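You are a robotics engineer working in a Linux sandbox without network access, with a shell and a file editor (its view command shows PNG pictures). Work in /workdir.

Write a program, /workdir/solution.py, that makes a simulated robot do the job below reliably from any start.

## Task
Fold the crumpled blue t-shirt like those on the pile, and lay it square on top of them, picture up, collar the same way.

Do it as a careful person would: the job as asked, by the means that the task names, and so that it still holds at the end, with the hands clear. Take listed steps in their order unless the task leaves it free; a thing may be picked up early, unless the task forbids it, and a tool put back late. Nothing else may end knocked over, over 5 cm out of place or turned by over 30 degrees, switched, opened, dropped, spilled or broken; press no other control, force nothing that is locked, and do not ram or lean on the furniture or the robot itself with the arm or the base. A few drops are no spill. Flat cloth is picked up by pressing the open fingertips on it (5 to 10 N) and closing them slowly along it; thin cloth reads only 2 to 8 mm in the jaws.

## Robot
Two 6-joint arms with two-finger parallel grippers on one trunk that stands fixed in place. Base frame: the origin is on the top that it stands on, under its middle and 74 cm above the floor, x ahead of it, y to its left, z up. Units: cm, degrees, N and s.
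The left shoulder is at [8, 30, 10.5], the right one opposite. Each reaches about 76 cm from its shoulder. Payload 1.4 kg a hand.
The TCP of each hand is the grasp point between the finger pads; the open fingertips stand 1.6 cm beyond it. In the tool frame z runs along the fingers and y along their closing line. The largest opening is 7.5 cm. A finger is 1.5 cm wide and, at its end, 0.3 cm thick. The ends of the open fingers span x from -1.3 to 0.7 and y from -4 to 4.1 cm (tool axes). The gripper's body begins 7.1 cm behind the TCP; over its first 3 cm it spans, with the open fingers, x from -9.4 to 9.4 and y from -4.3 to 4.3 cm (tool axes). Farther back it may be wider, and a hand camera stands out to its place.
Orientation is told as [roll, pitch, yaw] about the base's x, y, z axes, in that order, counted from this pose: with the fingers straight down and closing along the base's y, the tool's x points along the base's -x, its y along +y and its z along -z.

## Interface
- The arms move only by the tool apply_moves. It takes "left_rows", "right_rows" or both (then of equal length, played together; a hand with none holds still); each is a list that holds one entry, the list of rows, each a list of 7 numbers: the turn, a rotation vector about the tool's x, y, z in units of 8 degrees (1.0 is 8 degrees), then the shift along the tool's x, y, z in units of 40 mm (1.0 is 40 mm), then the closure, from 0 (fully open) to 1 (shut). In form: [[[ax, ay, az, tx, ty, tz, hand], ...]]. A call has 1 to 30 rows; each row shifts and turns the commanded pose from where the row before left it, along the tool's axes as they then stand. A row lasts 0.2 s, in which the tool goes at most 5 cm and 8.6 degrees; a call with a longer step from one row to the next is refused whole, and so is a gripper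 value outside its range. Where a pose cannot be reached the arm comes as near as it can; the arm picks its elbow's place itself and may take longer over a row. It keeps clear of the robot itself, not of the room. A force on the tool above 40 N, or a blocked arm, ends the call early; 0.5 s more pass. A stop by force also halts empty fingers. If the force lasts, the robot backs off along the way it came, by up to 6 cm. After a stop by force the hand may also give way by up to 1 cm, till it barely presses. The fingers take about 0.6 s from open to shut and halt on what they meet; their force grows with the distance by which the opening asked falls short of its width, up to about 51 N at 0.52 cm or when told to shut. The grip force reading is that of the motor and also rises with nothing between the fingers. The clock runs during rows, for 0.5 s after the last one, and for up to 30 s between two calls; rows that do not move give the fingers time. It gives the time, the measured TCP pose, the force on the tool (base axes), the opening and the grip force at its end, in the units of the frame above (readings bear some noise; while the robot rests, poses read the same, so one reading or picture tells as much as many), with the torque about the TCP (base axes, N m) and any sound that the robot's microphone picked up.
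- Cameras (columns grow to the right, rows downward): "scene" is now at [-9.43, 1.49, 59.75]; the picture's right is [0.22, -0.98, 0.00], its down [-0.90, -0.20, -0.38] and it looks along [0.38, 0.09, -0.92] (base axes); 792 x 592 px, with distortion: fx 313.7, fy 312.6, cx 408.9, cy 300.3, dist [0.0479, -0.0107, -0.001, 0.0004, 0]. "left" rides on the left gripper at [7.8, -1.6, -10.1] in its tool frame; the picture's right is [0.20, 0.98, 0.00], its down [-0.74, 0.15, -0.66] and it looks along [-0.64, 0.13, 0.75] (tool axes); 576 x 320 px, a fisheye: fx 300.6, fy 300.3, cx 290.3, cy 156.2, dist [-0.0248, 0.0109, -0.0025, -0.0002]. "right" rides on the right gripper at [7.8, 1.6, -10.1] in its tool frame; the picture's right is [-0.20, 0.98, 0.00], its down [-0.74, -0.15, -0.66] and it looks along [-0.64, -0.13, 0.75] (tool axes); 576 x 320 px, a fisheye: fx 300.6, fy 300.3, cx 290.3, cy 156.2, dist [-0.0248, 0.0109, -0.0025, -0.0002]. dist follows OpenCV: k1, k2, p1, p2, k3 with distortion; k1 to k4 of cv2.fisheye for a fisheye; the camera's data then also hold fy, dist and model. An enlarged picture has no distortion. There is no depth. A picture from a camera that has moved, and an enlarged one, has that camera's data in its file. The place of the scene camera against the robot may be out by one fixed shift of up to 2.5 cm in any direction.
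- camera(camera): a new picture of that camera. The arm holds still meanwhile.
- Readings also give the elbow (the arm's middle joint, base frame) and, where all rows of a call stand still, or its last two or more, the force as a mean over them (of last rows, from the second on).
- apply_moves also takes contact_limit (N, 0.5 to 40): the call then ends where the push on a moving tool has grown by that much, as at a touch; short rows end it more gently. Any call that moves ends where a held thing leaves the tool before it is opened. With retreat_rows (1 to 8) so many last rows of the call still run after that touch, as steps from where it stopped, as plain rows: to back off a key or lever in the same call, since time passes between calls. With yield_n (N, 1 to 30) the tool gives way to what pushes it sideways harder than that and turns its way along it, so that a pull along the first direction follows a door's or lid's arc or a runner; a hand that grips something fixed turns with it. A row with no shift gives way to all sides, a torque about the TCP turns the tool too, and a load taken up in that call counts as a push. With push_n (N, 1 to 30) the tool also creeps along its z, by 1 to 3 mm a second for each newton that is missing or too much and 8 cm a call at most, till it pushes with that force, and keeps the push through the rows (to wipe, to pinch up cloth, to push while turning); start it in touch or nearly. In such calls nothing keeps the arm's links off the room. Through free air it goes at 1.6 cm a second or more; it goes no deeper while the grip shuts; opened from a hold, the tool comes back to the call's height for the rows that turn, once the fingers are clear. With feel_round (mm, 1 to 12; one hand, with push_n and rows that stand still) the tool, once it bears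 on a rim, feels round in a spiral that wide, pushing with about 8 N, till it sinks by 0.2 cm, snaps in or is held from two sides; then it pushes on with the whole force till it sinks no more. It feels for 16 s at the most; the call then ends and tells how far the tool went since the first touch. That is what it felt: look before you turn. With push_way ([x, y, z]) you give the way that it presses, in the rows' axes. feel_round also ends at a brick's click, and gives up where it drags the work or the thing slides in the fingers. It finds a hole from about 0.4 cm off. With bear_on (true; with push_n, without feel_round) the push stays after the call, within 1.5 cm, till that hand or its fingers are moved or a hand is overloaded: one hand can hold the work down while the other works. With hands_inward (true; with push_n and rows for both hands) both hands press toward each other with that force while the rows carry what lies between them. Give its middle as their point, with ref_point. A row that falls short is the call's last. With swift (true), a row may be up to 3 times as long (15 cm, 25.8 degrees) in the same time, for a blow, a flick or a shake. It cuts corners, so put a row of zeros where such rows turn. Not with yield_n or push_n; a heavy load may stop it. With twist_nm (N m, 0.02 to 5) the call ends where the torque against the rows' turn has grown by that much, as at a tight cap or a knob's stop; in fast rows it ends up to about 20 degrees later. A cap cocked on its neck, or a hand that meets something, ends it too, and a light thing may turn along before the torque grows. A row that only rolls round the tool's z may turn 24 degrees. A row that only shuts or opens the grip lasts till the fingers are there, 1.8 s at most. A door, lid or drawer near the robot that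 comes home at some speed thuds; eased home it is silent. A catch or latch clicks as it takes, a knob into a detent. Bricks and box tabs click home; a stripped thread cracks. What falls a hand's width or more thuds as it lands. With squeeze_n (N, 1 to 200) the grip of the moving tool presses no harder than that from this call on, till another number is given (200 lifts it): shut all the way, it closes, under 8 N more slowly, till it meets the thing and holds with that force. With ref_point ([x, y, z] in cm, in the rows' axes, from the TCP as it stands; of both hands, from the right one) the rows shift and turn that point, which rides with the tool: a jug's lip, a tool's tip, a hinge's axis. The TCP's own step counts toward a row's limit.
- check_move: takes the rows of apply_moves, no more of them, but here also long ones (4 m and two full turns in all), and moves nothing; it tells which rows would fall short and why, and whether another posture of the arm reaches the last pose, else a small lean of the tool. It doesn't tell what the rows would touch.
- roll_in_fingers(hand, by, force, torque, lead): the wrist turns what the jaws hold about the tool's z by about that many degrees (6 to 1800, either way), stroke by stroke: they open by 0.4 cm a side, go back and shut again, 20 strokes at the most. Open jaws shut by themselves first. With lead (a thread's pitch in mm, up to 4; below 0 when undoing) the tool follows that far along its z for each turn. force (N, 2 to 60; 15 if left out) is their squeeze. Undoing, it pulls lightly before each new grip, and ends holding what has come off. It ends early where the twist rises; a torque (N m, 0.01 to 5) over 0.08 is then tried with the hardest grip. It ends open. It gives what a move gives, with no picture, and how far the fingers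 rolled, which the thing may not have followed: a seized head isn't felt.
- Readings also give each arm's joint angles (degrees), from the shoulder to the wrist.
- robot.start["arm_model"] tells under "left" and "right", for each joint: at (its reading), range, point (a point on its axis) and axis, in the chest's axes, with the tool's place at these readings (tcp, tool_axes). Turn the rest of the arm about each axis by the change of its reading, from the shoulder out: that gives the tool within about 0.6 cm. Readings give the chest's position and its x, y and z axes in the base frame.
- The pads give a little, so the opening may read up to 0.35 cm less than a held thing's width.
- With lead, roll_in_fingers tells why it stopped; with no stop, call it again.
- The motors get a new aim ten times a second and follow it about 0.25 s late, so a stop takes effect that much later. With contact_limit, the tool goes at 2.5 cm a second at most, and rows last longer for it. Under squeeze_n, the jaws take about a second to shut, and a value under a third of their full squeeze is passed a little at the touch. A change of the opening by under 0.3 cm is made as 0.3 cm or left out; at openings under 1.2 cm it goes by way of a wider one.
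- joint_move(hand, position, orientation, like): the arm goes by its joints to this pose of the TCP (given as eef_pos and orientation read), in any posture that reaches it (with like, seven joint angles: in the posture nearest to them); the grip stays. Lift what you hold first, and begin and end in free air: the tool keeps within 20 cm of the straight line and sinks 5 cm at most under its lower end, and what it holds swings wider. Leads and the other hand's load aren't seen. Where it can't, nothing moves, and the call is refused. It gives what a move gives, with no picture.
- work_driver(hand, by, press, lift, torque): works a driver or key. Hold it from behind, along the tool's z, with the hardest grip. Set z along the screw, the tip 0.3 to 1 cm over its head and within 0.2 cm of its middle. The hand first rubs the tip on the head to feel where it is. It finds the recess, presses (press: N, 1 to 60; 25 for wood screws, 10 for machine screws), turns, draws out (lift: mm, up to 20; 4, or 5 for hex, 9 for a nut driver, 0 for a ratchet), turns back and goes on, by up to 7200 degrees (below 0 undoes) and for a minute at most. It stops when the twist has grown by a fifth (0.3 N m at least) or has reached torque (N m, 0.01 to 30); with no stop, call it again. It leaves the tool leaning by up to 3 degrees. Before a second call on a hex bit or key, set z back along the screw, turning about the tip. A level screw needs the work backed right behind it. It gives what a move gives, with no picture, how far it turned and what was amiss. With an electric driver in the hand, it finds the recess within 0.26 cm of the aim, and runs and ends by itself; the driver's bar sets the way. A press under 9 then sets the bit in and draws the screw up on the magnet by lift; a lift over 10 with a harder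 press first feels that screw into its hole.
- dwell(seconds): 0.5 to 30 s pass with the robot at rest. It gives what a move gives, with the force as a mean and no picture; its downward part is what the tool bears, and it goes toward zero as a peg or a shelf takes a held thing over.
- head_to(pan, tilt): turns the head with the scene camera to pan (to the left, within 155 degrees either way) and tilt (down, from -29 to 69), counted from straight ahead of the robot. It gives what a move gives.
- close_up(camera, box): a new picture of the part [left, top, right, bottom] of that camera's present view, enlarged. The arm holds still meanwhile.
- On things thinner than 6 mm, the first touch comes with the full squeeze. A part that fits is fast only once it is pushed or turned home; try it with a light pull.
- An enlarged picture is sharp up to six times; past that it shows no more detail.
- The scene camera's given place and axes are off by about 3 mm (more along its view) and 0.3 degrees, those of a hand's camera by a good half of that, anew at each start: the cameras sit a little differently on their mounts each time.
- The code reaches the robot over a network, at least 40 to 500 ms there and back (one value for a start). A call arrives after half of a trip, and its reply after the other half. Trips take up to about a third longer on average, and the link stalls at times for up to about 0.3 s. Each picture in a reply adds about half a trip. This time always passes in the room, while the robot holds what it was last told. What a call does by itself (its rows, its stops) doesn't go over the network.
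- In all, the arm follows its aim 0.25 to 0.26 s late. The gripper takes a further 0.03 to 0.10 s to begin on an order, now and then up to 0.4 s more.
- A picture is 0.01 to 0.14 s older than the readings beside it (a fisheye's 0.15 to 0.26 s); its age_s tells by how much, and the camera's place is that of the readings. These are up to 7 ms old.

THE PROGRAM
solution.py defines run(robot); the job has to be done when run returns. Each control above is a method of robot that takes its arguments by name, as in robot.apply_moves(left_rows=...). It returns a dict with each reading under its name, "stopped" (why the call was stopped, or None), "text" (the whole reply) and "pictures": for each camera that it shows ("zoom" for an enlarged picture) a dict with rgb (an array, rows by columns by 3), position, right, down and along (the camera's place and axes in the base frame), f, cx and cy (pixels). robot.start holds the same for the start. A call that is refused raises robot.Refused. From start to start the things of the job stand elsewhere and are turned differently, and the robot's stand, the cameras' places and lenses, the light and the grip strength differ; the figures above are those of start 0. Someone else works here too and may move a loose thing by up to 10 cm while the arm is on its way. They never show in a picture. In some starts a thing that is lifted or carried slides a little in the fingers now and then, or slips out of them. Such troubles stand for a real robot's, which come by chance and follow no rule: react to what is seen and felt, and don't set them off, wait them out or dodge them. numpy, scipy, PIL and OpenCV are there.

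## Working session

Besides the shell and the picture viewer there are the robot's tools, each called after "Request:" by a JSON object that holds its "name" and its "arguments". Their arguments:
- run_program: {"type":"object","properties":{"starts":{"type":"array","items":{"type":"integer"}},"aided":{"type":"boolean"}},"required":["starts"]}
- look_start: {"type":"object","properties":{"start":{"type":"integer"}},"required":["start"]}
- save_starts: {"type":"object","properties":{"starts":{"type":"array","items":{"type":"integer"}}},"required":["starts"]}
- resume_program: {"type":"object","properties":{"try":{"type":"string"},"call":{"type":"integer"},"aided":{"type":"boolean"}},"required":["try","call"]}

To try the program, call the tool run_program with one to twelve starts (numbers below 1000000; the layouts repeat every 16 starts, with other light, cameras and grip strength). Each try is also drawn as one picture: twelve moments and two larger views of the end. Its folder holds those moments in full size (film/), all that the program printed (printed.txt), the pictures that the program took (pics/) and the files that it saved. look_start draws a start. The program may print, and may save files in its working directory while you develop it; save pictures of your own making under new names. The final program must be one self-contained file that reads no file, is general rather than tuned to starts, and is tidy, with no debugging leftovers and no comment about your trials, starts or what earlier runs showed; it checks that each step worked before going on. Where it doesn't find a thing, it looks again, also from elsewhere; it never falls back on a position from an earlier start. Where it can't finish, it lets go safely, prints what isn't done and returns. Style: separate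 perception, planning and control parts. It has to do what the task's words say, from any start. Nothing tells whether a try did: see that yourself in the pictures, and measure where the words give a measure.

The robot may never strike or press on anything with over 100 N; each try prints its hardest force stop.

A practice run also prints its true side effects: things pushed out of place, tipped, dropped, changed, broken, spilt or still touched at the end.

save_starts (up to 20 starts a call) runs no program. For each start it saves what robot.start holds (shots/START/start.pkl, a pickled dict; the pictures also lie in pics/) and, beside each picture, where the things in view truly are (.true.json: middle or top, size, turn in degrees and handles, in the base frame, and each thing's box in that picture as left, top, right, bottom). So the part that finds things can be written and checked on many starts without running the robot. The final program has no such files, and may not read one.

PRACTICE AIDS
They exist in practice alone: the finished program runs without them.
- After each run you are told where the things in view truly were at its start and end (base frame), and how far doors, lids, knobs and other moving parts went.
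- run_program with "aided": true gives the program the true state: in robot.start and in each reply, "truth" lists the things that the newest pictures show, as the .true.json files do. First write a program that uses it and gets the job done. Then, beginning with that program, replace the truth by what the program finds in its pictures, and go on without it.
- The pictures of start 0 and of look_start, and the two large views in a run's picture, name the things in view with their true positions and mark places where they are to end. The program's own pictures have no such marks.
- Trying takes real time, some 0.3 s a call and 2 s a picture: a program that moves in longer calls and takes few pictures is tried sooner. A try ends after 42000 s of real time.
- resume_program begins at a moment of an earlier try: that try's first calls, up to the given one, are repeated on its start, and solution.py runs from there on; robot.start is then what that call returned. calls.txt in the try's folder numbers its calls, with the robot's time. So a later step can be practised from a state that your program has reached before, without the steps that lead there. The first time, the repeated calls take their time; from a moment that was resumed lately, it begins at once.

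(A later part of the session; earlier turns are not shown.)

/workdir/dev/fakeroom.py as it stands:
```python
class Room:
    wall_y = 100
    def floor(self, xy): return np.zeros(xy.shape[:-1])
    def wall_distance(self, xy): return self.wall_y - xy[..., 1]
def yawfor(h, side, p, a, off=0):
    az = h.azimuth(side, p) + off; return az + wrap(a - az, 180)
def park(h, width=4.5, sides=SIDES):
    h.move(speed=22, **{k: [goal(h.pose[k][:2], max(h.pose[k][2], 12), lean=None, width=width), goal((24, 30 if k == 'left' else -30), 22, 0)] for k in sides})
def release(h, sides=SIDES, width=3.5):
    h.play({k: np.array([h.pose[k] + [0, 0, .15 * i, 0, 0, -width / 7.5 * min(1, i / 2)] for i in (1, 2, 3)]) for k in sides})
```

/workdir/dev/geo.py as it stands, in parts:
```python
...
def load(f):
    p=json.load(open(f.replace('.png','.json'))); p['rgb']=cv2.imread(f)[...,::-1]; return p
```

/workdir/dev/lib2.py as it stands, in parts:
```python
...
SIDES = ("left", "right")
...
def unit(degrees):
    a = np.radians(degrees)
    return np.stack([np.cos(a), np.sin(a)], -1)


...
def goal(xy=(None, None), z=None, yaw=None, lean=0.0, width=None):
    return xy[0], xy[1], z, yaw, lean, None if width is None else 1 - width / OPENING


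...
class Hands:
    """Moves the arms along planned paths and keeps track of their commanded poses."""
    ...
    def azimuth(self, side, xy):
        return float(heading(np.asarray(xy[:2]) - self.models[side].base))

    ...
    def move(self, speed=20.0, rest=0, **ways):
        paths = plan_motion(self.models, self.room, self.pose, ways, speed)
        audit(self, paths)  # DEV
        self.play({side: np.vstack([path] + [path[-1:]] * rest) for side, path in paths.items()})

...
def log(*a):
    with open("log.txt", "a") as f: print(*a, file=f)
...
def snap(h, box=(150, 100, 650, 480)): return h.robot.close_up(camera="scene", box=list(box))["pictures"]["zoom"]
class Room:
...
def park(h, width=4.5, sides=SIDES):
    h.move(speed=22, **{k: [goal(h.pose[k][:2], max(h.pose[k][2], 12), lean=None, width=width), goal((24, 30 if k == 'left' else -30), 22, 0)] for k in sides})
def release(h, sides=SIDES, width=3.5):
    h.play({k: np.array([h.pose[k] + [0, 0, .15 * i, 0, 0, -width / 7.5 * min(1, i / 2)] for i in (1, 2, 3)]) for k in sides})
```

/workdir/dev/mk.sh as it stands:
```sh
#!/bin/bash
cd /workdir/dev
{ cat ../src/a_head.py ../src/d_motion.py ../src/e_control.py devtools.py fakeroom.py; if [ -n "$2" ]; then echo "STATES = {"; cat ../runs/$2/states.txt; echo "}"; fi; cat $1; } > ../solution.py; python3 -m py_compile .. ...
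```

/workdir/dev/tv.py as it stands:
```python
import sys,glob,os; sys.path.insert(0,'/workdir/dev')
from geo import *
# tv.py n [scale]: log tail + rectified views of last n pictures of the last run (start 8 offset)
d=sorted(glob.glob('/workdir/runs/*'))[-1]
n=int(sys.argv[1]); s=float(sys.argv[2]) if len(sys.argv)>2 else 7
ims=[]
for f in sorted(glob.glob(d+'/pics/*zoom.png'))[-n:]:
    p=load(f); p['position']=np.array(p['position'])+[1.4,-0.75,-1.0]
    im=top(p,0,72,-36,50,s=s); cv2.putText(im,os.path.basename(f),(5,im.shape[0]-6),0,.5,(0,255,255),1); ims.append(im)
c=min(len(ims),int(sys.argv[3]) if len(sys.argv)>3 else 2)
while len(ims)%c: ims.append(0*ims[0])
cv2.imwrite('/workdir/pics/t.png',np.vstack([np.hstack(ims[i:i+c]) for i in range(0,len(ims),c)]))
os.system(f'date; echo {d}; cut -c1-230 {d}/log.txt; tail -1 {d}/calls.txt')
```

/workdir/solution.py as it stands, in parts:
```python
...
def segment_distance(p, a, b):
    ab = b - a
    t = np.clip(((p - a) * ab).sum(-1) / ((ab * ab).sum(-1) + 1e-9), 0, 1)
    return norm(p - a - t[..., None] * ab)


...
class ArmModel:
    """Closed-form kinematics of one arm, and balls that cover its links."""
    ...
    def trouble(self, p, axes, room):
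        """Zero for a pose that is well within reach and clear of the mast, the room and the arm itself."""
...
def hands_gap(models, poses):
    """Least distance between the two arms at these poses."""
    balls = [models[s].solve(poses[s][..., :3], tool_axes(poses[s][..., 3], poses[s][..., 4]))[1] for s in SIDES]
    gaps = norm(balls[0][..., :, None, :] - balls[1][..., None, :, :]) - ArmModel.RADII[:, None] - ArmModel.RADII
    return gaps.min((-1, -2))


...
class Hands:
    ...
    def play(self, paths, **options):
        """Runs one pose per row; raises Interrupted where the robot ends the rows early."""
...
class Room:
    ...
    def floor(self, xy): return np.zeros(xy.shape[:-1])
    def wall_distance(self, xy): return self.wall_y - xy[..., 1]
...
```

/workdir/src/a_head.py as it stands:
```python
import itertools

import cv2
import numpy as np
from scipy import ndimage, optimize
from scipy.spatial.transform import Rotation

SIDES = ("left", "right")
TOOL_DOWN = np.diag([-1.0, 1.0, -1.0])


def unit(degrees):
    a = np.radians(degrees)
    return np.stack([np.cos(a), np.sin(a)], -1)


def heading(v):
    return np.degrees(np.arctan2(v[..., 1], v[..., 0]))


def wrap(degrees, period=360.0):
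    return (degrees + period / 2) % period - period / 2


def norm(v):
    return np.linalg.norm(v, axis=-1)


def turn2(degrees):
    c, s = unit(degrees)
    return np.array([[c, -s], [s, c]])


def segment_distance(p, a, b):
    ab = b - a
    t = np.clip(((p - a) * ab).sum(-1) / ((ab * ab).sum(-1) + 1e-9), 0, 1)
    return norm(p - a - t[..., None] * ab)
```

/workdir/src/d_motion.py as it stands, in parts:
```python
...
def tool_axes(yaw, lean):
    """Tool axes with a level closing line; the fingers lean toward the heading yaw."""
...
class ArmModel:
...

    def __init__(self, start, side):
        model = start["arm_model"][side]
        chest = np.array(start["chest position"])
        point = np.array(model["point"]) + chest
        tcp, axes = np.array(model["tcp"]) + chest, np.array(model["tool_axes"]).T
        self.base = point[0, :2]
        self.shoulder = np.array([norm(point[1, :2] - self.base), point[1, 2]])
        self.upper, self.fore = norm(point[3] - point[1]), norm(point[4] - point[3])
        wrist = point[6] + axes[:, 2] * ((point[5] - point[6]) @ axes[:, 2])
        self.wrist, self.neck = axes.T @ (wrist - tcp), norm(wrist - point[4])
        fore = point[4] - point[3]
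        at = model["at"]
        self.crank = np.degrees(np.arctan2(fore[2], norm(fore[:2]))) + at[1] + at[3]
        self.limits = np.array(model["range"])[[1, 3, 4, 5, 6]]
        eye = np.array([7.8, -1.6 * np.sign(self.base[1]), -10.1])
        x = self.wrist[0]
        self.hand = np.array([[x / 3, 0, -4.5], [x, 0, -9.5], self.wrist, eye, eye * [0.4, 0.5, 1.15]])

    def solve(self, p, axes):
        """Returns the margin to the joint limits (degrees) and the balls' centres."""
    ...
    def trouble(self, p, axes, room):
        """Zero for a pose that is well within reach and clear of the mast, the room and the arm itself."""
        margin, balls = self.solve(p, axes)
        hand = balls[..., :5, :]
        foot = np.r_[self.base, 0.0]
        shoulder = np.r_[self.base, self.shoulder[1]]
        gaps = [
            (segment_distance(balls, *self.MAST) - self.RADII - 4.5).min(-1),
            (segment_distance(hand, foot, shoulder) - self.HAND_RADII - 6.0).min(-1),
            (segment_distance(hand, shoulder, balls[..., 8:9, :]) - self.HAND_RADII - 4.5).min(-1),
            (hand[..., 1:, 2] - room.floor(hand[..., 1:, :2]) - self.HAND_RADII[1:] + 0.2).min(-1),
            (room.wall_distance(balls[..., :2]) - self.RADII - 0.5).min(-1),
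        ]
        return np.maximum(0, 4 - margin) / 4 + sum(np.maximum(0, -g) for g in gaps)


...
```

View /workdir/pics/t.png

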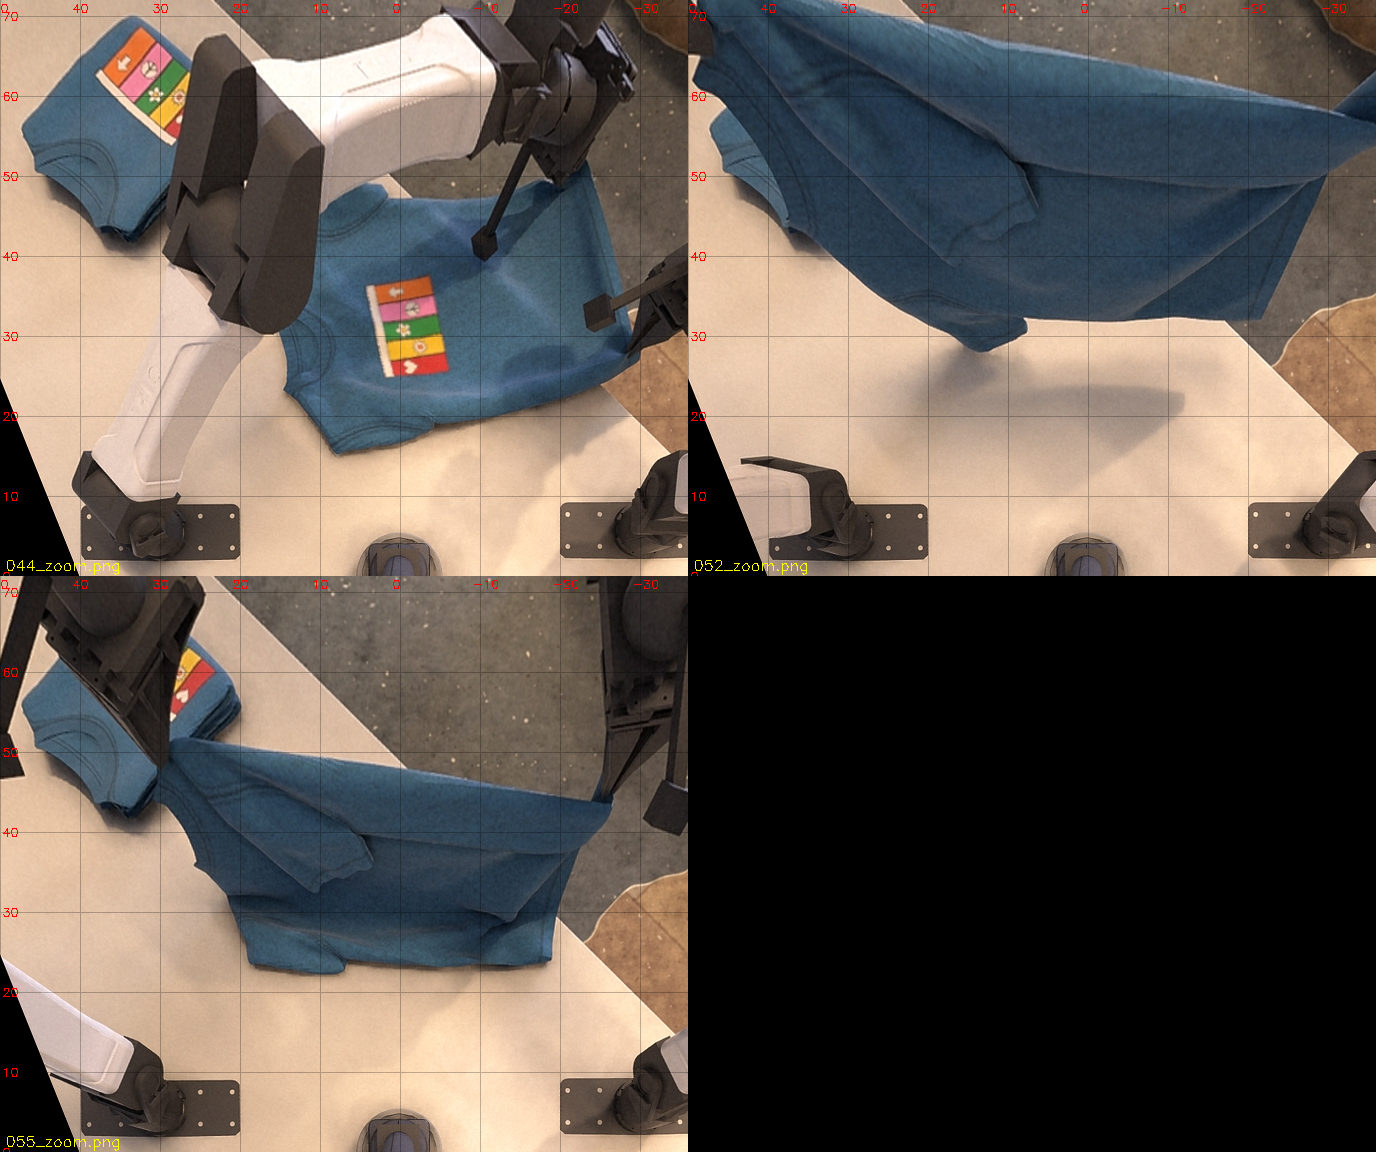

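```bash
cd /workdir; cat > dev/e10.py <<'E'
def run(robot):
    h = Hands(robot,Room())
    for k in SIDES: h.pose[k][5] = 1
    log(h.pose); snap(h)
    ax = unit(86); ac = unit(-4); c0 = np.array([13.0, 2.5])
    def both(pts, **kw):
        h.move(left=[goal(c0+s*ac+20.0*ax,z,-110) for s,z in pts], right=[goal(c0+s*ac-20.0*ax,z,-10) for s,z in pts], **kw)
    both([(4,5.5)], speed=10)
    both([(0.5,2.5)], speed=10); snap(h)
    release(h); park(h); snap(h)
E
bash dev/mk.sh e10.py
```

```text
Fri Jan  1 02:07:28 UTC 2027
```

Request:
{"name": "resume_program", "arguments": {"try": "013_start8", "call": 37, "aided": true}}

```text
start 8: the program crashed; ended at 112 s after 2 calls; force stops 0; side effects: shirt is still touched; picture: runs/014_start8/film.png
truly, at the start (base frame, cm): blue t-shirt middle [32.6, 6.7, 2.4], its own corners (two of the hem, then the upper outer ends) [[31.2, 4.1, 0.1], [33.6, 4.9, 0.1], [34.2, 11.9, 0.1], [37.5, 0.1, 0.7]], the middle of its top edge [28.2, 10.8, 1.0], 23% lying open; folded blue t-shirt middle [53.3, 32.3, 3.1], turned 46.0 degrees; folded blue t-shirt middle [54.0, 32.8, 1.0], turned 44.0 degrees
truly, at the end (base frame, cm): blue t-shirt middle [22.7, 2.4, 1.4], its own corners (two of the hem, then the upper outer ends) [[15.9, -21.0, 0.7], [27.0, -18.0, 0.1], [28.6, 15.0, 0.1], [26.8, 10.2, 0.8]], the middle of its top edge [24.2, 21.9, 0.8], 45% lying open; folded blue t-shirt middle [53.3, 32.3, 3.1], turned 46.0 degrees; folded blue t-shirt middle [54.0, 32.8, 1.0], turned 44.0 degrees
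Traceback (most recent call last):
  File "solution.py", line 341, in run
    both([(4,5.5)], speed=10)
    ~~~~^^^^^^^^^^^^^^^^^^^^^
  File "solution.py", line 340, in both
    h.move(left=[goal(c0+s*ac+20.0*ax,z,-110) for s,z in pts], right=[goal(c0+s*ac-20.0*ax,z,-10) for s,z in pts], **kw)
    ~~~~~~^^^^^^^^^^^^^^^^^^^^^^^^^^^^^^^^^^^^^^^^^^^^^^^^^^^^^^^^^^^^^^^^^^^^^^^^^^^^^^^^^^^^^^^^^^^^^^^^^^^^^^^^^^^^^^
  File "solution.py", line 262, in move
    self.play({side: np.vstack([path] + [path[-1:]] * rest) for side, path in paths.items()})
    ~~~~~~~~~^^^^^^^^^^^^^^^^^^^^^^^^^^^^^^^^^^^^^^^^^^^^^^^^^^^^^^^^^^^^^^^^^^^^^^^^^^^^^^^^
  File "solution.py", line 257, in play
    raise Interrupted(self.reading["stopped"] or "out of reach")
<run_path>.Interrupted: out of reach
```

```bash
cd /workdir; python3 dev/tv.py 2 8
```

```text
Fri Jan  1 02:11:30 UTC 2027
/workdir/runs/014_start8
{'left': array([ 18.4,  22. ,   5.8, -49.9,  -2.7,   1. ]), 'right': array([ 14.9, -17.5,   4.8,   9.5,   0.7,   1. ])}
[run>both>move] t=111.8 w=193 | l [18.3 22.1  5.7] e[-0.1 -0.1  0.2] y-110 l0 F0.1 w0.3 | r [ 14.9 -17.4   4.7] e[-0.7  0.3 -0.8] y-10 l0 F0.6 w0.24 
      H[[15.9,-21.0,0.7],[27.0,-18.0,0.1]] S[[28.6,15.0,0.1],[26.8,10.2,0.8]] N[24.2,21.9,0.8] open 0.45 top 4.5
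   TEXT ["left hand out of reach, approached as far as the arm can: row 2 (row 2: the arm would meet the robot's body; short by 0.0 cm and 4.0 degrees)"]
39 111.8 s apply_moves
```

View /workdir/pics/t.png

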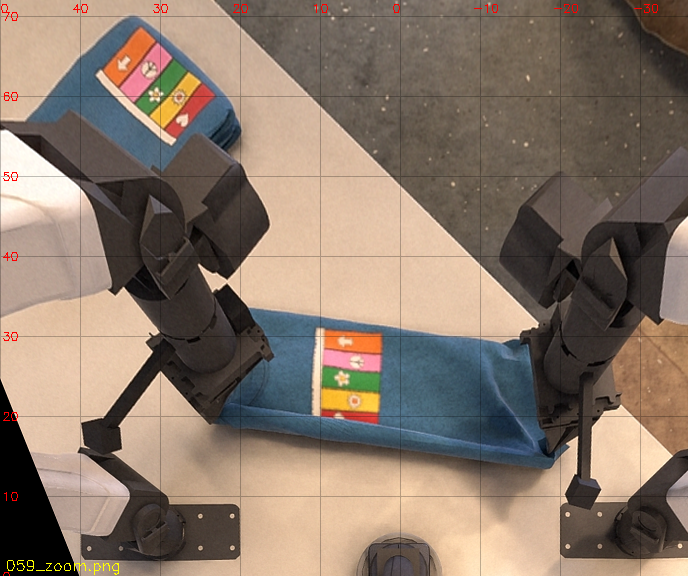

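```bash
cd /workdir; cat > dev/e11.py <<'E'
import json
def run(robot):
    h = Hands(robot,Room())
    h.move(left=[goal((40,30),20,0)], right=[goal((40,-30),20,0)])
    def check(side, path):
        p, old = h.pose[side][:3], h.axes[side]; rows=[]
        for q in path:
            ax = tool_axes(q[3], q[4])
            rows.append([float(v) for v in (*Rotation.from_matrix(old.T@ax).as_rotvec(degrees=True)/8, *(old.T@(np.array(q[:3])-p)/4), 1)])
            p, old = np.array(q[:3]), ax
        try: return robot.check_move(**{side+'_rows':[rows]})['text']
        except robot.Refused as e: return 'REFUSED '+str(e)
    out=[]
    m=h.models['left']
    for z in (2,8,15,22,29,36,44):
        for spin in (-110,-90,-60,-30,0,30,60,90,110):
            for lean in (-30,-15,0,20,45,70):
                rs=np.arange(30,6,-1.)
                path=[(6+r,30,z,spin,lean) for r in rs]
                P=np.array(path); ok=m.solve(P[:,:3],tool_axes(P[:,3],P[:,4]))[0]>1
                if not ok[:8].any(): continue
                i=int(np.argmax(ok)); j=i
                while j<len(ok) and ok[j]: j+=1
                path=path[i:j]
                mid=(path[0][0],30,max(z,12) if z<30 else z,spin/2,lean)
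                out.append(('left',[mid]+path,check('left',[mid]+path)))
    for z in (2,12,24,36,46):
        for y in (-10,0,10,20):
            for spin in (-80,-40,0,40,80):
                for lean in ((0,30) if z<30 else (50,80)):
                    xs=np.arange(30,-4,-1.5)
                    path=[(x,y,z,h.azimuth('right',(x,y))+spin,lean) for x in xs]
                    P=np.array(path); ok=h.models['right'].solve(P[:,:3],tool_axes(P[:,3],P[:,4]))[0]>1
                    if not ok.all(): continue
                    mid=(34,(y-30)/2,max(z,15),(path[0][3])/2,lean)
                    out.append(('right',[mid]+path,check('right',[mid]+path)))
    json.dump(out,open('survey.json','w'))
    print(len(out)); print(out[5][2]); print(out[-1][2])
E
bash dev/mk.sh e11.py
```

```text
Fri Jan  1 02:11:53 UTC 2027
```

Request:
{"name": "run_program", "arguments": {"starts": [8], "aided": true}}

```text
start 8: the program ran to its end; ended at 80 s after 218 calls; force stops 0; side effects: none; picture: runs/015_start8/film.png
truly, at the start (base frame, cm): blue t-shirt middle [32.6, 6.7, 2.4], its own corners (two of the hem, then the upper outer ends) [[31.2, 4.1, 0.1], [33.6, 4.9, 0.1], [34.2, 11.9, 0.1], [37.5, 0.1, 0.7]], the middle of its top edge [28.2, 10.8, 1.0], 23% lying open; folded blue t-shirt middle [53.3, 32.3, 3.1], turned 46.0 degrees; folded blue t-shirt middle [54.0, 32.8, 1.0], turned 44.0 degrees
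truly, at the end (base frame, cm): blue t-shirt middle [32.6, 6.7, 2.4], its own corners (two of the hem, then the upper outer ends) [[31.2, 4.1, 0.1], [33.6, 4.9, 0.1], [34.2, 11.9, 0.1], [37.5, 0.1, 0.7]], the middle of its top edge [28.2, 10.8, 1.0], 23% lying open; folded blue t-shirt middle [53.3, 32.3, 3.1], turned 46.0 degrees; folded blue t-shirt middle [54.0, 32.8, 1.0], turned 44.0 degrees
217
left hand would fall short: row 20, 21, 22, 23, 24, 25 (row 20: the arm would meet the robot's body; short by 0.4 cm and 0.0 degrees; no clear posture reaches the last pose from here)
every row is in reach
```

```bash
cd /workdir; cat > /tmp/a.py <<'E'
import runpy,pickle,numpy as np,json,re,collections
g=runpy.run_path('/workdir/solution.py'); globals().update(g)
s=pickle.load(open('/workdir/shots/8/start.pkl','rb'))
M={k:ArmModel(s,k) for k in SIDES}
S=json.load(open('/workdir/runs/015_start8/survey.json'))
T=collections.defaultdict(dict)
for side,path,text in S:
    P=np.array(path); m=re.search(r'\(row (\d+): ([^;]*);',text)
    tr=M[side].trouble(P[:,:3],tool_axes(P[:,3],P[:,4]),Room())
    mine=next((i for i in range(1,len(P)) if tr[i]>0),None)
    i=int(m.group(1))-1 if m else None
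    why='' if not m else ('B' if 'body' in m.group(2) else '?')
    if side=='left':
        T[(P[1,2],P[1,4])][P[1,3]]=f"{'-' if i is None else int(P[i,0]-6)}{why}/{'-' if mine is None else int(P[mine,0]-6)}/{int(P[-1,0]-6)}"
    elif m or mine: print(side,P[-1],None if i is None else P[i,0],None if mine is None else P[mine,0],m and m.group(2))
for k in sorted(T): print(int(k[0]),int(k[1]),'\t',' '.join(f"{T[k].get(sp,''):>10}" for sp in (-110,-90,-60,-30,0,30,60,90,110)))
E
cd /tmp; python3 /tmp/a.py
```

```text
right [ -3.  -10.    2.   34.2   0. ] 1.5 -1.5 the arm would meet the robot's body
right [ -3.  -10.    2.   34.2  30. ] 1.5 None the arm would meet the robot's body
right [ -3.  -10.    2.   74.2   0. ] 4.5 1.5 the arm would meet the robot's body
right [ -3.  -10.    2.  114.2   0. ] 7.5 4.5 the arm would meet the robot's body
right [ -3.  -10.    2.  114.2  30. ] 15.0 None the arm would meet the robot's body
right [ -3.  -10.    2.  154.2   0. ] 7.5 6.0 the arm would meet the robot's body
right [ -3.  -10.    2.  154.2  30. ] 0.0 None the arm would meet the robot's body
right [ -3.  -10.    2.  194.2   0. ] 9.0 None the arm would meet the robot's body
right [ -3.  -10.    2.  194.2  30. ] 1.5 None the arm would meet the robot's body
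right [-3.   0.   2.  26.7  0. ] 10.5 10.5 the arm would meet the robot's body
right [-3.   0.   2.  26.7 30. ] 15.0 15.0 the arm would meet the robot's body
right [-3.   0.   2.  66.7  0. ] 7.5 7.5 the arm would meet the robot's body
right [-3.   0.   2.  66.7 30. ] 9.0 6.0 the arm would meet the robot's body
right [ -3.    0.    2.  106.7   0. ] 9.0 4.5 the arm would meet the robot's body
right [ -3.    0.    2.  106.7  30. ] 10.5 6.0 the arm would meet the robot's body
right [ -3.    0.    2.  146.7   0. ] 10.5 7.5 the arm would meet the robot's body
right [ -3.    0.    2.  146.7  30. ] 9.0 4.5 the arm would meet the robot's body
right [ -3.    0.    2.  186.7   0. ] 13.5 10.5 the arm would meet the robot's body
right [ -3.    0.    2.  186.7  30. ] 6.0 4.5 the arm would meet the robot's body
right [-3.  10.   2.  22.7  0. ] 0.0 None the arm would meet the robot's body
right [-3.  10.   2.  22.7 30. ] 3.0 3.0 the arm would meet the robot's body
right [-3.  10.   2.  62.7  0. ] None 6.0 None
right [-3.  10.   2.  62.7 30. ] 13.5 13.5 the arm would meet the robot's body
right [ -3.   10.    2.  102.7  30. ] 4.5 6.0 the arm would meet the robot's body
right [ -3.   10.    2.  142.7   0. ] -3.0 0.0 the arm would meet the robot's body
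right [ -3.   10.    2.  142.7  30. ] 4.5 -3.0 the arm would meet the robot's body
right [ -3.   10.    2.  182.7   0. ] 4.5 3.0 the arm would meet the robot's body
right [ -3.   10.    2.  182.7  30. ] 1.5 None the arm would meet the robot's body
right [-3.  20.   2.  60.2 30. ] 15.0 -1.5 the arm would meet the other arm
right [ -3.   20.    2.  100.2  30. ] 15.0 -3.0 the arm would meet the other arm
right [ -3.   20.    2.  140.2  30. ] 13.5 None the arm would meet the robot's body
right [ -3.  -10.   12.   74.2   0. ] 0.0 0.0 the arm would meet the robot's body
right [ -3.  -10.   12.  114.2   0. ] 4.5 1.5 the arm would meet the robot's body
right [ -3.  -10.   12.  154.2   0. ] 3.0 3.0 the arm would meet the robot's body
right [ -3.  -10.   12.  194.2   0. ] 3.0 None the arm would meet the robot's body
right [-3.   0.  12.  26.7  0. ] 6.0 7.5 the arm would meet the robot's body
right [-3.   0.  12.  26.7 30. ] 12.0 12.0 the arm would meet the robot's body
right [-3.   0.  12.  66.7  0. ] 3.0 30.0 the arm would meet the robot's body
right [-3.   0.  12.  66.7 30. ] 4.5 3.0 the arm would meet the robot's body
right [ -3.    0.   12.  106.7   0. ] 4.5 30.0 the arm would meet the robot's body
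right [ -3.    0.   12.  106.7  30. ] 4.5 3.0 the arm would meet the robot's body
right [ -3.    0.   12.  146.7   0. ] 6.0 30.0 the arm would meet the robot's body
right [ -3.    0.   12.  146.7  30. ] 4.5 1.5 the arm would meet the robot's body
right [ -3.    0.   12.  186.7   0. ] 7.5 7.5 the arm would meet the robot's body
right [ -3.    0.   12.  186.7  30. ] 1.5 1.5 the arm would meet the robot's body
right [-3.  10.  12.  62.7 30. ] 9.0 10.5 the arm would meet the robot's body
right [ -3.   10.   12.  102.7  30. ] -3.0 1.5 the arm would meet the robot's body
right [ -3.   20.   12.  100.2  30. ] 15.0 30.0 the arm would meet the other arm
right [ -3.  -10.   24.   74.2  30. ] None 13.5 None
right [ -3.  -10.   24.  154.2  30. ] None 13.5 None
right [-3.   0.  24.  66.7 30. ] 1.5 0.0 the arm would meet the robot's body
right [ -3.    0.   24.  106.7  30. ] 0.0 0.0 the arm would meet the robot's body
right [ -3.    0.   24.  146.7  30. ] 0.0 -1.5 the arm would meet the robot's body
right [ -3.    0.   36.  106.7  50. ] -3.0 None the arm would meet the robot's body
right [ -3.    0.   36.  106.7  80. ] -3.0 None the arm would meet the robot's body
right [-3.  10.  36.  62.7 80. ] 4.5 10.5 the arm would meet the robot's body
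right [ -3.   10.   36.  102.7  80. ] None -3.0 None
right [ -3.   10.   36.  142.7  80. ] None 10.5 None
right [-3.  20.  36.  60.2 80. ] 27.0 3.0 the arm would meet the other arm
right [ -3.   20.   36.  140.2  80. ] 12.0 None the arm would meet the other arm
2 -30 	   30?/10/7    30?/8/7    30?/9/7   30?/30/7   28?/28/7   30?/30/7    30?/-/7    30?/8/7   30?/10/7
2 -15 	   13B/11/7    12B/8/7   30?/10/7   30?/12/7   30?/12/7    30?/9/7    30?/7/7    12B/8/7   13B/11/7
2 0 	   13B/11/7   12B/10/7   11B/10/7   15B/14/7   16B/15/7   10B/11/7    11B/8/7   12B/10/7   13B/11/7
2 20 	    -/30/15   12B/10/7   12B/10/7   17B/17/7   19B/18/7   11B/12/7   13B/10/7   12B/10/7    -/30/15
2 45 	               -/27/24  12B/12/11   17B/18/9  18B/20/14   16B/14/9  12B/12/11    -/27/24           
2 70 	                                     -/30/26               -/30/26                                 
8 -30 	    30?/9/7    30?/8/7   30?/30/7                                    30?/30/7    30?/8/7    30?/9/7
8 -15 	    13B/9/7    11B/8/7    30?/7/7    30?/9/7   30?/30/7    30?/-/7    30?/7/7    11B/8/7    13B/9/7
8 0 	    12B/8/7    11B/8/7    11B/7/7   11B/10/7   12B/11/7     8B/7/7    11B/7/7    11B/8/7    12B/8/7
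8 20 	    -/30/15    11B/9/9    12B/8/7   14B/15/7   17B/17/7     9B/8/7    12B/8/7    11B/9/9    -/30/15
8 45 	               -/27/24  13B/12/12  18B/18/11  21B/20/14  12B/12/11  13B/12/12    -/27/24           
8 70 	                                     -/22/22    -/25/21    -/22/22                                 
15 -30 	  30?/18/17  30?/30/21                                                         30?/30/21  30?/18/17
15 -15 	  30?/17/16  30?/20/17                                                         30?/20/17  30?/17/16
15 0 	    -/19/17    -/18/15    -/16/13    -/14/12    -/14/11    -/14/12    -/16/13    -/18/15    -/19/17
15 20 	               -/23/19    -/13/12      -/9/8      -/8/7      -/9/8    -/13/12    -/23/19           
15 45 	                          -/17/17    -/13/12  17B/17/14    -/12/12    -/17/17                      
15 70 	                                     -/22/22  21B/20/19    -/22/22                                 
22 20 	                                     -/20/17    -/17/15    -/20/17                                 
22 45 	                          -/25/24    -/14/14    -/14/14    -/14/14    -/25/24                      
22 70 	                                     -/22/22    -/20/19    -/22/22                                 
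29 45 	                                     -/19/18    -/14/14    -/19/18                                 
29 70 	                                     -/22/22    -/20/19    -/22/22                                 
36 45 	                                                -/24/21                                            
36 70 	                                     -/22/22    -/20/19    -/22/22                                 
44 70 	                                     -/24/24    -/20/19    -/24/24                                 
```

```bash
cd /workdir; cat > /tmp/a.py <<'E'
import runpy,pickle,numpy as np,json,re,collections
g=runpy.run_path('/workdir/solution.py'); globals().update(g)
s=pickle.load(open('/workdir/shots/8/start.pkl','rb'))
M={k:ArmModel(s,k) for k in SIDES}
S=json.load(open('/workdir/runs/015_start8/survey.json'))
rows=[]
for side,path,text in S:
    P=np.array(path); m=re.search(r'\(row (\d+): ([^;]*);',text)
    if not m or 'meet' not in m.group(2): continue
    i=int(m.group(1))-1
    md=M[side]; b=md.solve(P[i,:3],tool_axes(P[i,3],P[i,4]))[1]
    hand=b[:5]; foot=np.r_[md.base,0]; sh=np.r_[md.base,10.5]
    gs=[segment_distance(hand,foot,sh)-md.HAND_RADII, segment_distance(hand,sh,b[8])-md.HAND_RADII, segment_distance(b,*md.MAST)-md.RADII, segment_distance(b,foot*[1,-1,1],sh*[1,-1,1])-md.RADII]
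    if 'other' in m.group(2):
        print('OTHER',P[i],[round(x.min(),1) for x in gs],hands_gap(M,{'right':P[i],'left':np.array([40,30,20,0,20.])}).round(1)); continue
    k=int(np.argmin([x.min()-o for x,o in zip(gs,(6,4.5,4.5,6))]))
    rows.append((k,int(gs[k].argmin()),round(gs[k].min(),1),P[i]))
for k in range(4):
    for j in range(11):
        v=sorted(r[2] for r in rows if r[0]==k and r[1]==j)
        if v: print(['base','upper','mast','obase'][k],j,[float(x) for x in v])
E
cd /tmp; python3 /tmp/a.py
```

```text
OTHER [15.  20.   2.  39.8 30. ] [np.float64(41.7), np.float64(25.4), np.float64(12.7), np.float64(8.6)] 5.4
OTHER [15.  20.   2.  79.8 30. ] [np.float64(37.0), np.float64(26.4), np.float64(13.4), np.float64(9.2)] 7.4
OTHER [15.  20.  12.  79.8 30. ] [np.float64(37.5), np.float64(24.2), np.float64(15.5), np.float64(12.5)] 3.0
OTHER [27.  20.  36.  27.2 80. ] [np.float64(49.3), np.float64(26.6), np.float64(17.2), np.float64(24.0)] 5.2
OTHER [ 12.   20.   36.  123.2  80. ] [np.float64(43.5), np.float64(26.8), np.float64(22.3), np.float64(27.0)] 4.0
base 0 [6.7, 8.4, 8.4, 8.5, 8.5, 8.6, 8.6, 9.2, 9.2, 9.3]
base 1 [5.7, 5.7, 7.2, 7.2, 7.3, 7.3, 7.4, 7.4, 7.6, 7.8, 7.8, 8.3, 8.3, 8.6, 8.6, 8.6, 8.7, 8.7, 8.8, 8.8, 8.8]
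base 2 [7.0]
base 3 [3.6, 4.8, 5.0, 5.2, 5.2, 5.7, 5.7, 5.9, 5.9, 6.0, 6.0, 6.1, 6.4, 6.4, 6.5, 6.5, 7.0, 8.3, 8.9]
upper 3 [4.5, 4.7]
mast 0 [7.8]
mast 1 [3.3, 3.9, 3.9, 4.4, 4.4, 4.5, 4.8, 4.9, 5.0, 5.1, 5.2, 5.4, 5.8, 5.8, 5.9, 6.1, 6.2, 6.3, 6.4, 6.5, 6.6, 6.6, 6.8, 6.8, 7.0, 7.3, 7.4, 7.5, 8.3]
mast 2 [2.5]
mast 3 [1.2, 2.0, 2.9, 3.1, 3.4, 4.0, 4.0, 4.3, 4.3, 4.4, 5.2, 8.1]
mast 6 [1.7, 3.8, 5.1]
mast 10 [5.7, 5.7]
obase 1 [8.6]
```

```bash
cd /workdir; python3 - <<'E'
s=open('src/d_motion.py').read()
old=s[s.index("        gaps = [\n"):s.index("        return np.maximum(0, 4 - margin)")]
new='''        mirror = np.array([1, -1, 1])
        gaps = [
            (segment_distance(balls, *self.MAST) - self.RADII - self.MAST_GAP).min(-1),
            (segment_distance(hand, foot, shoulder) - self.HAND_RADII - self.BASE_GAP).min(-1),
            (segment_distance(hand, foot * mirror, shoulder * mirror) - self.HAND_RADII - self.BASE_GAP).min(-1),
            (segment_distance(hand, shoulder, balls[..., 8:9, :]) - self.HAND_RADII - 5.5).min(-1),
            (hand[..., 1:, 2] - room.floor(hand[..., 1:, :2]) - self.HAND_RADII[1:] + 0.2).min(-1),
            (room.wall_distance(balls[..., :2]) - self.RADII - 0.5).min(-1),
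        ]
'''
s=s.replace(old,new)
s=s.replace("\n\n    def __init__(self, start, side):","\n    MAST_GAP = np.r_[7.8, 7.6, 4.5, 5.5, 4.5, [5.3] * 5, 6.0]\n    BASE_GAP = np.array([9.3, 8.8, 7.2, 7.3, 7.0])\n\n    def __init__(self, start, side):",1)
open('src/d_motion.py','w').write(s)
E
cat > dev/e10.py <<'E'
def run(robot):
    h = Hands(robot,Room())
    for k in SIDES: h.pose[k][5] = 1
    log(h.pose)
    ax = unit(86); ac = unit(-4); c0 = np.array([13.0, 2.5])
    h.play({'left':np.array([[19.3,21.5,5.5,-50,0,1],[19.5,21.3,5.5,-57,0,1]])})
    def both(pts, **kw):
        h.move(left=[goal(c0+s*ac+19.5*ax,z,-110) for s,z in pts], right=[goal(c0+s*ac-20.0*ax,z,-10) for s,z in pts], **kw)
    both([(4.5,5.5)], speed=10)
    both([(1.5,2.5)], speed=10)
    release(h); park(h); snap(h)
E
bash dev/mk.sh e10.py; cat > /tmp/a.py <<'E'
import runpy,pickle,numpy as np
g=runpy.run_path('/workdir/solution.py'); globals().update(g)
s=pickle.load(open('/workdir/shots/8/start.pkl','rb'))
M={k:ArmModel(s,k) for k in SIDES}
for k,p in (('left',(15.9,21.8,2.5)),('right',(13.1,-17.6,2.5))):
  for lean in (-15,0,15): print(k,lean,[ (y,float(M[k].trouble(np.array(p),tool_axes(y,lean),Room()).round(1))) for y in (range(-150,-40,20) if k=='left' else range(-50,60,20))])
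E
cd /tmp; python3 /tmp/a.py
```

```text
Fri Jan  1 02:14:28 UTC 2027
left -15 [(-150, 1.5), (-130, 0.0), (-110, 0.0), (-90, 0.0), (-70, 0.6), (-50, 0.7)]
left 0 [(-150, 1.7), (-130, 0.2), (-110, 0.0), (-90, 0.7), (-70, 4.3), (-50, 6.2)]
left 15 [(-150, 1.2), (-130, 0.6), (-110, 0.0), (-90, 0.8), (-70, 6.8), (-50, 11.6)]
right -15 [(-50, 0.3), (-30, 0.0), (-10, 0.0), (10, 0.0), (30, 0.0), (50, 0.0)]
right 0 [(-50, 0.3), (-30, 0.0), (-10, 0.0), (10, 0.0), (30, 0.0), (50, 1.5)]
right 15 [(-50, 0.0), (-30, 0.0), (-10, 0.0), (10, 0.0), (30, 0.2), (50, 5.4)]
```

Request:
{"name": "resume_program", "arguments": {"try": "013_start8", "call": 37, "aided": true}}

```text
start 8: the program ran to its end; ended at 123 s after 6 calls; force stops 0; side effects: none; picture: runs/016_start8/film.png
truly, at the start (base frame, cm): blue t-shirt middle [32.6, 6.7, 2.4], its own corners (two of the hem, then the upper outer ends) [[31.2, 4.1, 0.1], [33.6, 4.9, 0.1], [34.2, 11.9, 0.1], [37.5, 0.1, 0.7]], the middle of its top edge [28.2, 10.8, 1.0], 23% lying open; folded blue t-shirt middle [53.3, 32.3, 3.1], turned 46.0 degrees; folded blue t-shirt middle [54.0, 32.8, 1.0], turned 44.0 degrees
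truly, at the end (base frame, cm): blue t-shirt middle [21.8, 2.0, 0.9], its own corners (two of the hem, then the upper outer ends) [[14.8, -21.2, 0.2], [27.0, -18.0, 0.1], [28.4, 14.8, 0.1], [26.6, 9.7, 0.8]], the middle of its top edge [23.2, 21.2, 0.2], 50% lying open; folded blue t-shirt middle [53.3, 32.3, 3.1], turned 46.0 degrees; folded blue t-shirt middle [54.0, 32.8, 1.0], turned 44.0 degrees
```

```bash
cd /workdir; python3 dev/tv.py 1 12
```

```text
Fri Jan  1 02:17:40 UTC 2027
/workdir/runs/016_start8
{'left': array([ 18.4,  22. ,   5.8, -49.9,  -2.7,   1. ]), 'right': array([ 14.9, -17.5,   4.8,   9.5,   0.7,   1. ])}
[_run_module_as_main>_run_code>run] t=111.1 w=60 | l [19.3 21.6  5.4] e[-0.2  0.3 -0.1] y-57 l0 F0.4 w0.3 | r [ 14.9 -17.5   4.8] e[-0.  0.  0.] y9 l1 F0.0 w0.24 
      H[[16.2,-21.1,0.7],[27.0,-18.0,0.2]] S[[28.6,15.0,0.1],[26.8,10.1,0.8]] N[24.3,21.6,0.2] open 0.44 top 4.3
[run>both>move] t=114.1 w=94 | l [18.9 21.7  5.3] e[ 0.1  0.1 -0.2] y-110 l0 F0.6 w0.3 | r [ 15.6 -18.3   5. ] e[-0.5 -0.5 -0.5] y-10 l0 F-1.8 w0.24 
      H[[15.9,-21.5,0.3],[27.0,-18.0,0.2]] S[[28.5,14.9,0.1],[26.7,9.9,0.8]] N[24.3,21.4,0.2] open 0.45 top 4.6
[run>both>move] t=116.0 w=121 | l [16.  22.1  2.4] e[ 0.1  0.2 -0.1] y-110 l0 F0.3 w0.3 | r [ 13.1 -17.9   2.6] e[-0.  -0.3  0.1] y-10 l0 F2.0 w0.24 
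      H[[15.1,-21.1,0.7],[27.0,-18.0,0.1]] S[[28.5,14.9,0.1],[26.6,9.9,0.9]] N[23.4,21.6,0.2] open 0.5 top 3.6
[_run_code>run>release] t=117.5 w=137 | l [15.6 22.6  2.6] e[-0.2  0.7 -0.4] y-110 l0 F-0.6 w3.46 | r [ 12.6 -18.2   2.7] e[-0.5 -0.7 -0.2] y-10 l0 F-0.5 w3.54 
      H[[14.9,-21.3,0.2],[27.0,-18.0,0.1]] S[[28.4,14.8,0.1],[26.6,9.7,0.8]] N[23.2,21.2,0.2] open 0.5 top 3.6
[run>park>move] t=122.8 w=155 | l [23.8 29.8 21.9] e[-0.2 -0.2 -0.1] y0 l20 F-0.6 w4.46 | r [ 23.7 -30.2  21.8] e[-0.3 -0.2 -0.2] y0 l20 F-0.9 w4.43 
      H[[14.8,-21.2,0.2],[27.0,-18.0,0.1]] S[[28.4,14.8,0.1],[26.6,9.7,0.8]] N[23.2,21.2,0.2] open 0.5 top 3.6
43 123.2 s close_up
```

View /workdir/pics/t.png

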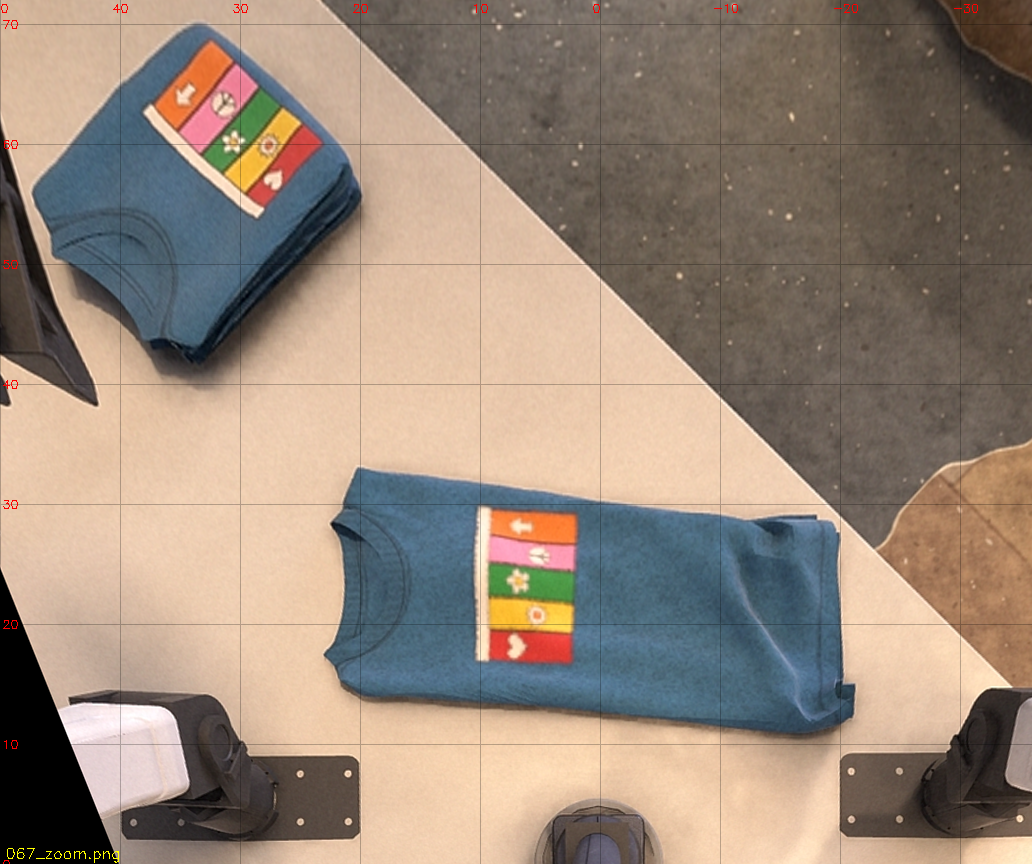

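```bash
cd /workdir; cat > /tmp/a.py <<'E'
import runpy,pickle,numpy as np
g=runpy.run_path('/workdir/solution.py'); globals().update(g)
s=pickle.load(open('/workdir/shots/8/start.pkl','rb'))
M={k:ArmModel(s,k) for k in SIDES}
def opts(k,p,ys):
    o=[]
    for y in ys:
        for l in range(-40,50,10):
            if all(M[k].trouble(np.array([*p,z]),tool_axes(y,l),Room())<0.3 for z in (1.5,5)): o.append([*p,1.5,y,l])
    return np.array(o)
for near,far in (('right','left'),('left','right')):
  for dev in (0,20,40,90):
    ys=[b+d for b in (-184,-4,176) for d in (-dev,dev)]
    A=opts(near,(14.5,.5),ys); B=opts(far,(30,0),ys)
    if len(A)==0 or len(B)==0: print(near,dev,len(A),len(B)); continue
    G=hands_gap(M,{near:A[:,None]+0*B[None],far:B[None]+0*A[:,None]})
    sc=np.minimum(G,7)-0.02*(abs(A[:,None,4])+abs(B[None,:,4]))
    i,j=np.unravel_index(sc.argmax(),G.shape); print(near,dev,G[i,j].round(1),A[i],B[j])
E
cd /tmp; python3 /tmp/a.py
```

```text
right 0 0.1 [14.5  0.5  1.5 -4.  10. ] [ 30.    0.    1.5  -4.  -10. ]
right 20 6.6 [ 14.5   0.5   1.5 -24.   30. ] [ 30.    0.    1.5  16.  -20. ]
right 40 7.5 [  14.5    0.5    1.5 -224.     0. ] [ 30.    0.    1.5  36.  -30. ]
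right 90 5.8 [  14.5    0.5    1.5 -274.    30. ] [ 30.    0.    1.5 -94.    0. ]
left 0 0.3 [14.5  0.5  1.5 -4.  10. ] [ 30.    0.    1.5  -4.  -10. ]
left 20 7.0 [14.5  0.5  1.5 16.  20. ] [ 30.    0.    1.5 -24.  -30. ]
left 40 7.1 [  14.5    0.5    1.5 -144.     0. ] [ 30.    0.    1.5 -44.  -30. ]
left 90 6.0 [ 14.5   0.5   1.5 -94.   20. ] [  30.     0.     1.5 -274.    10. ]
```

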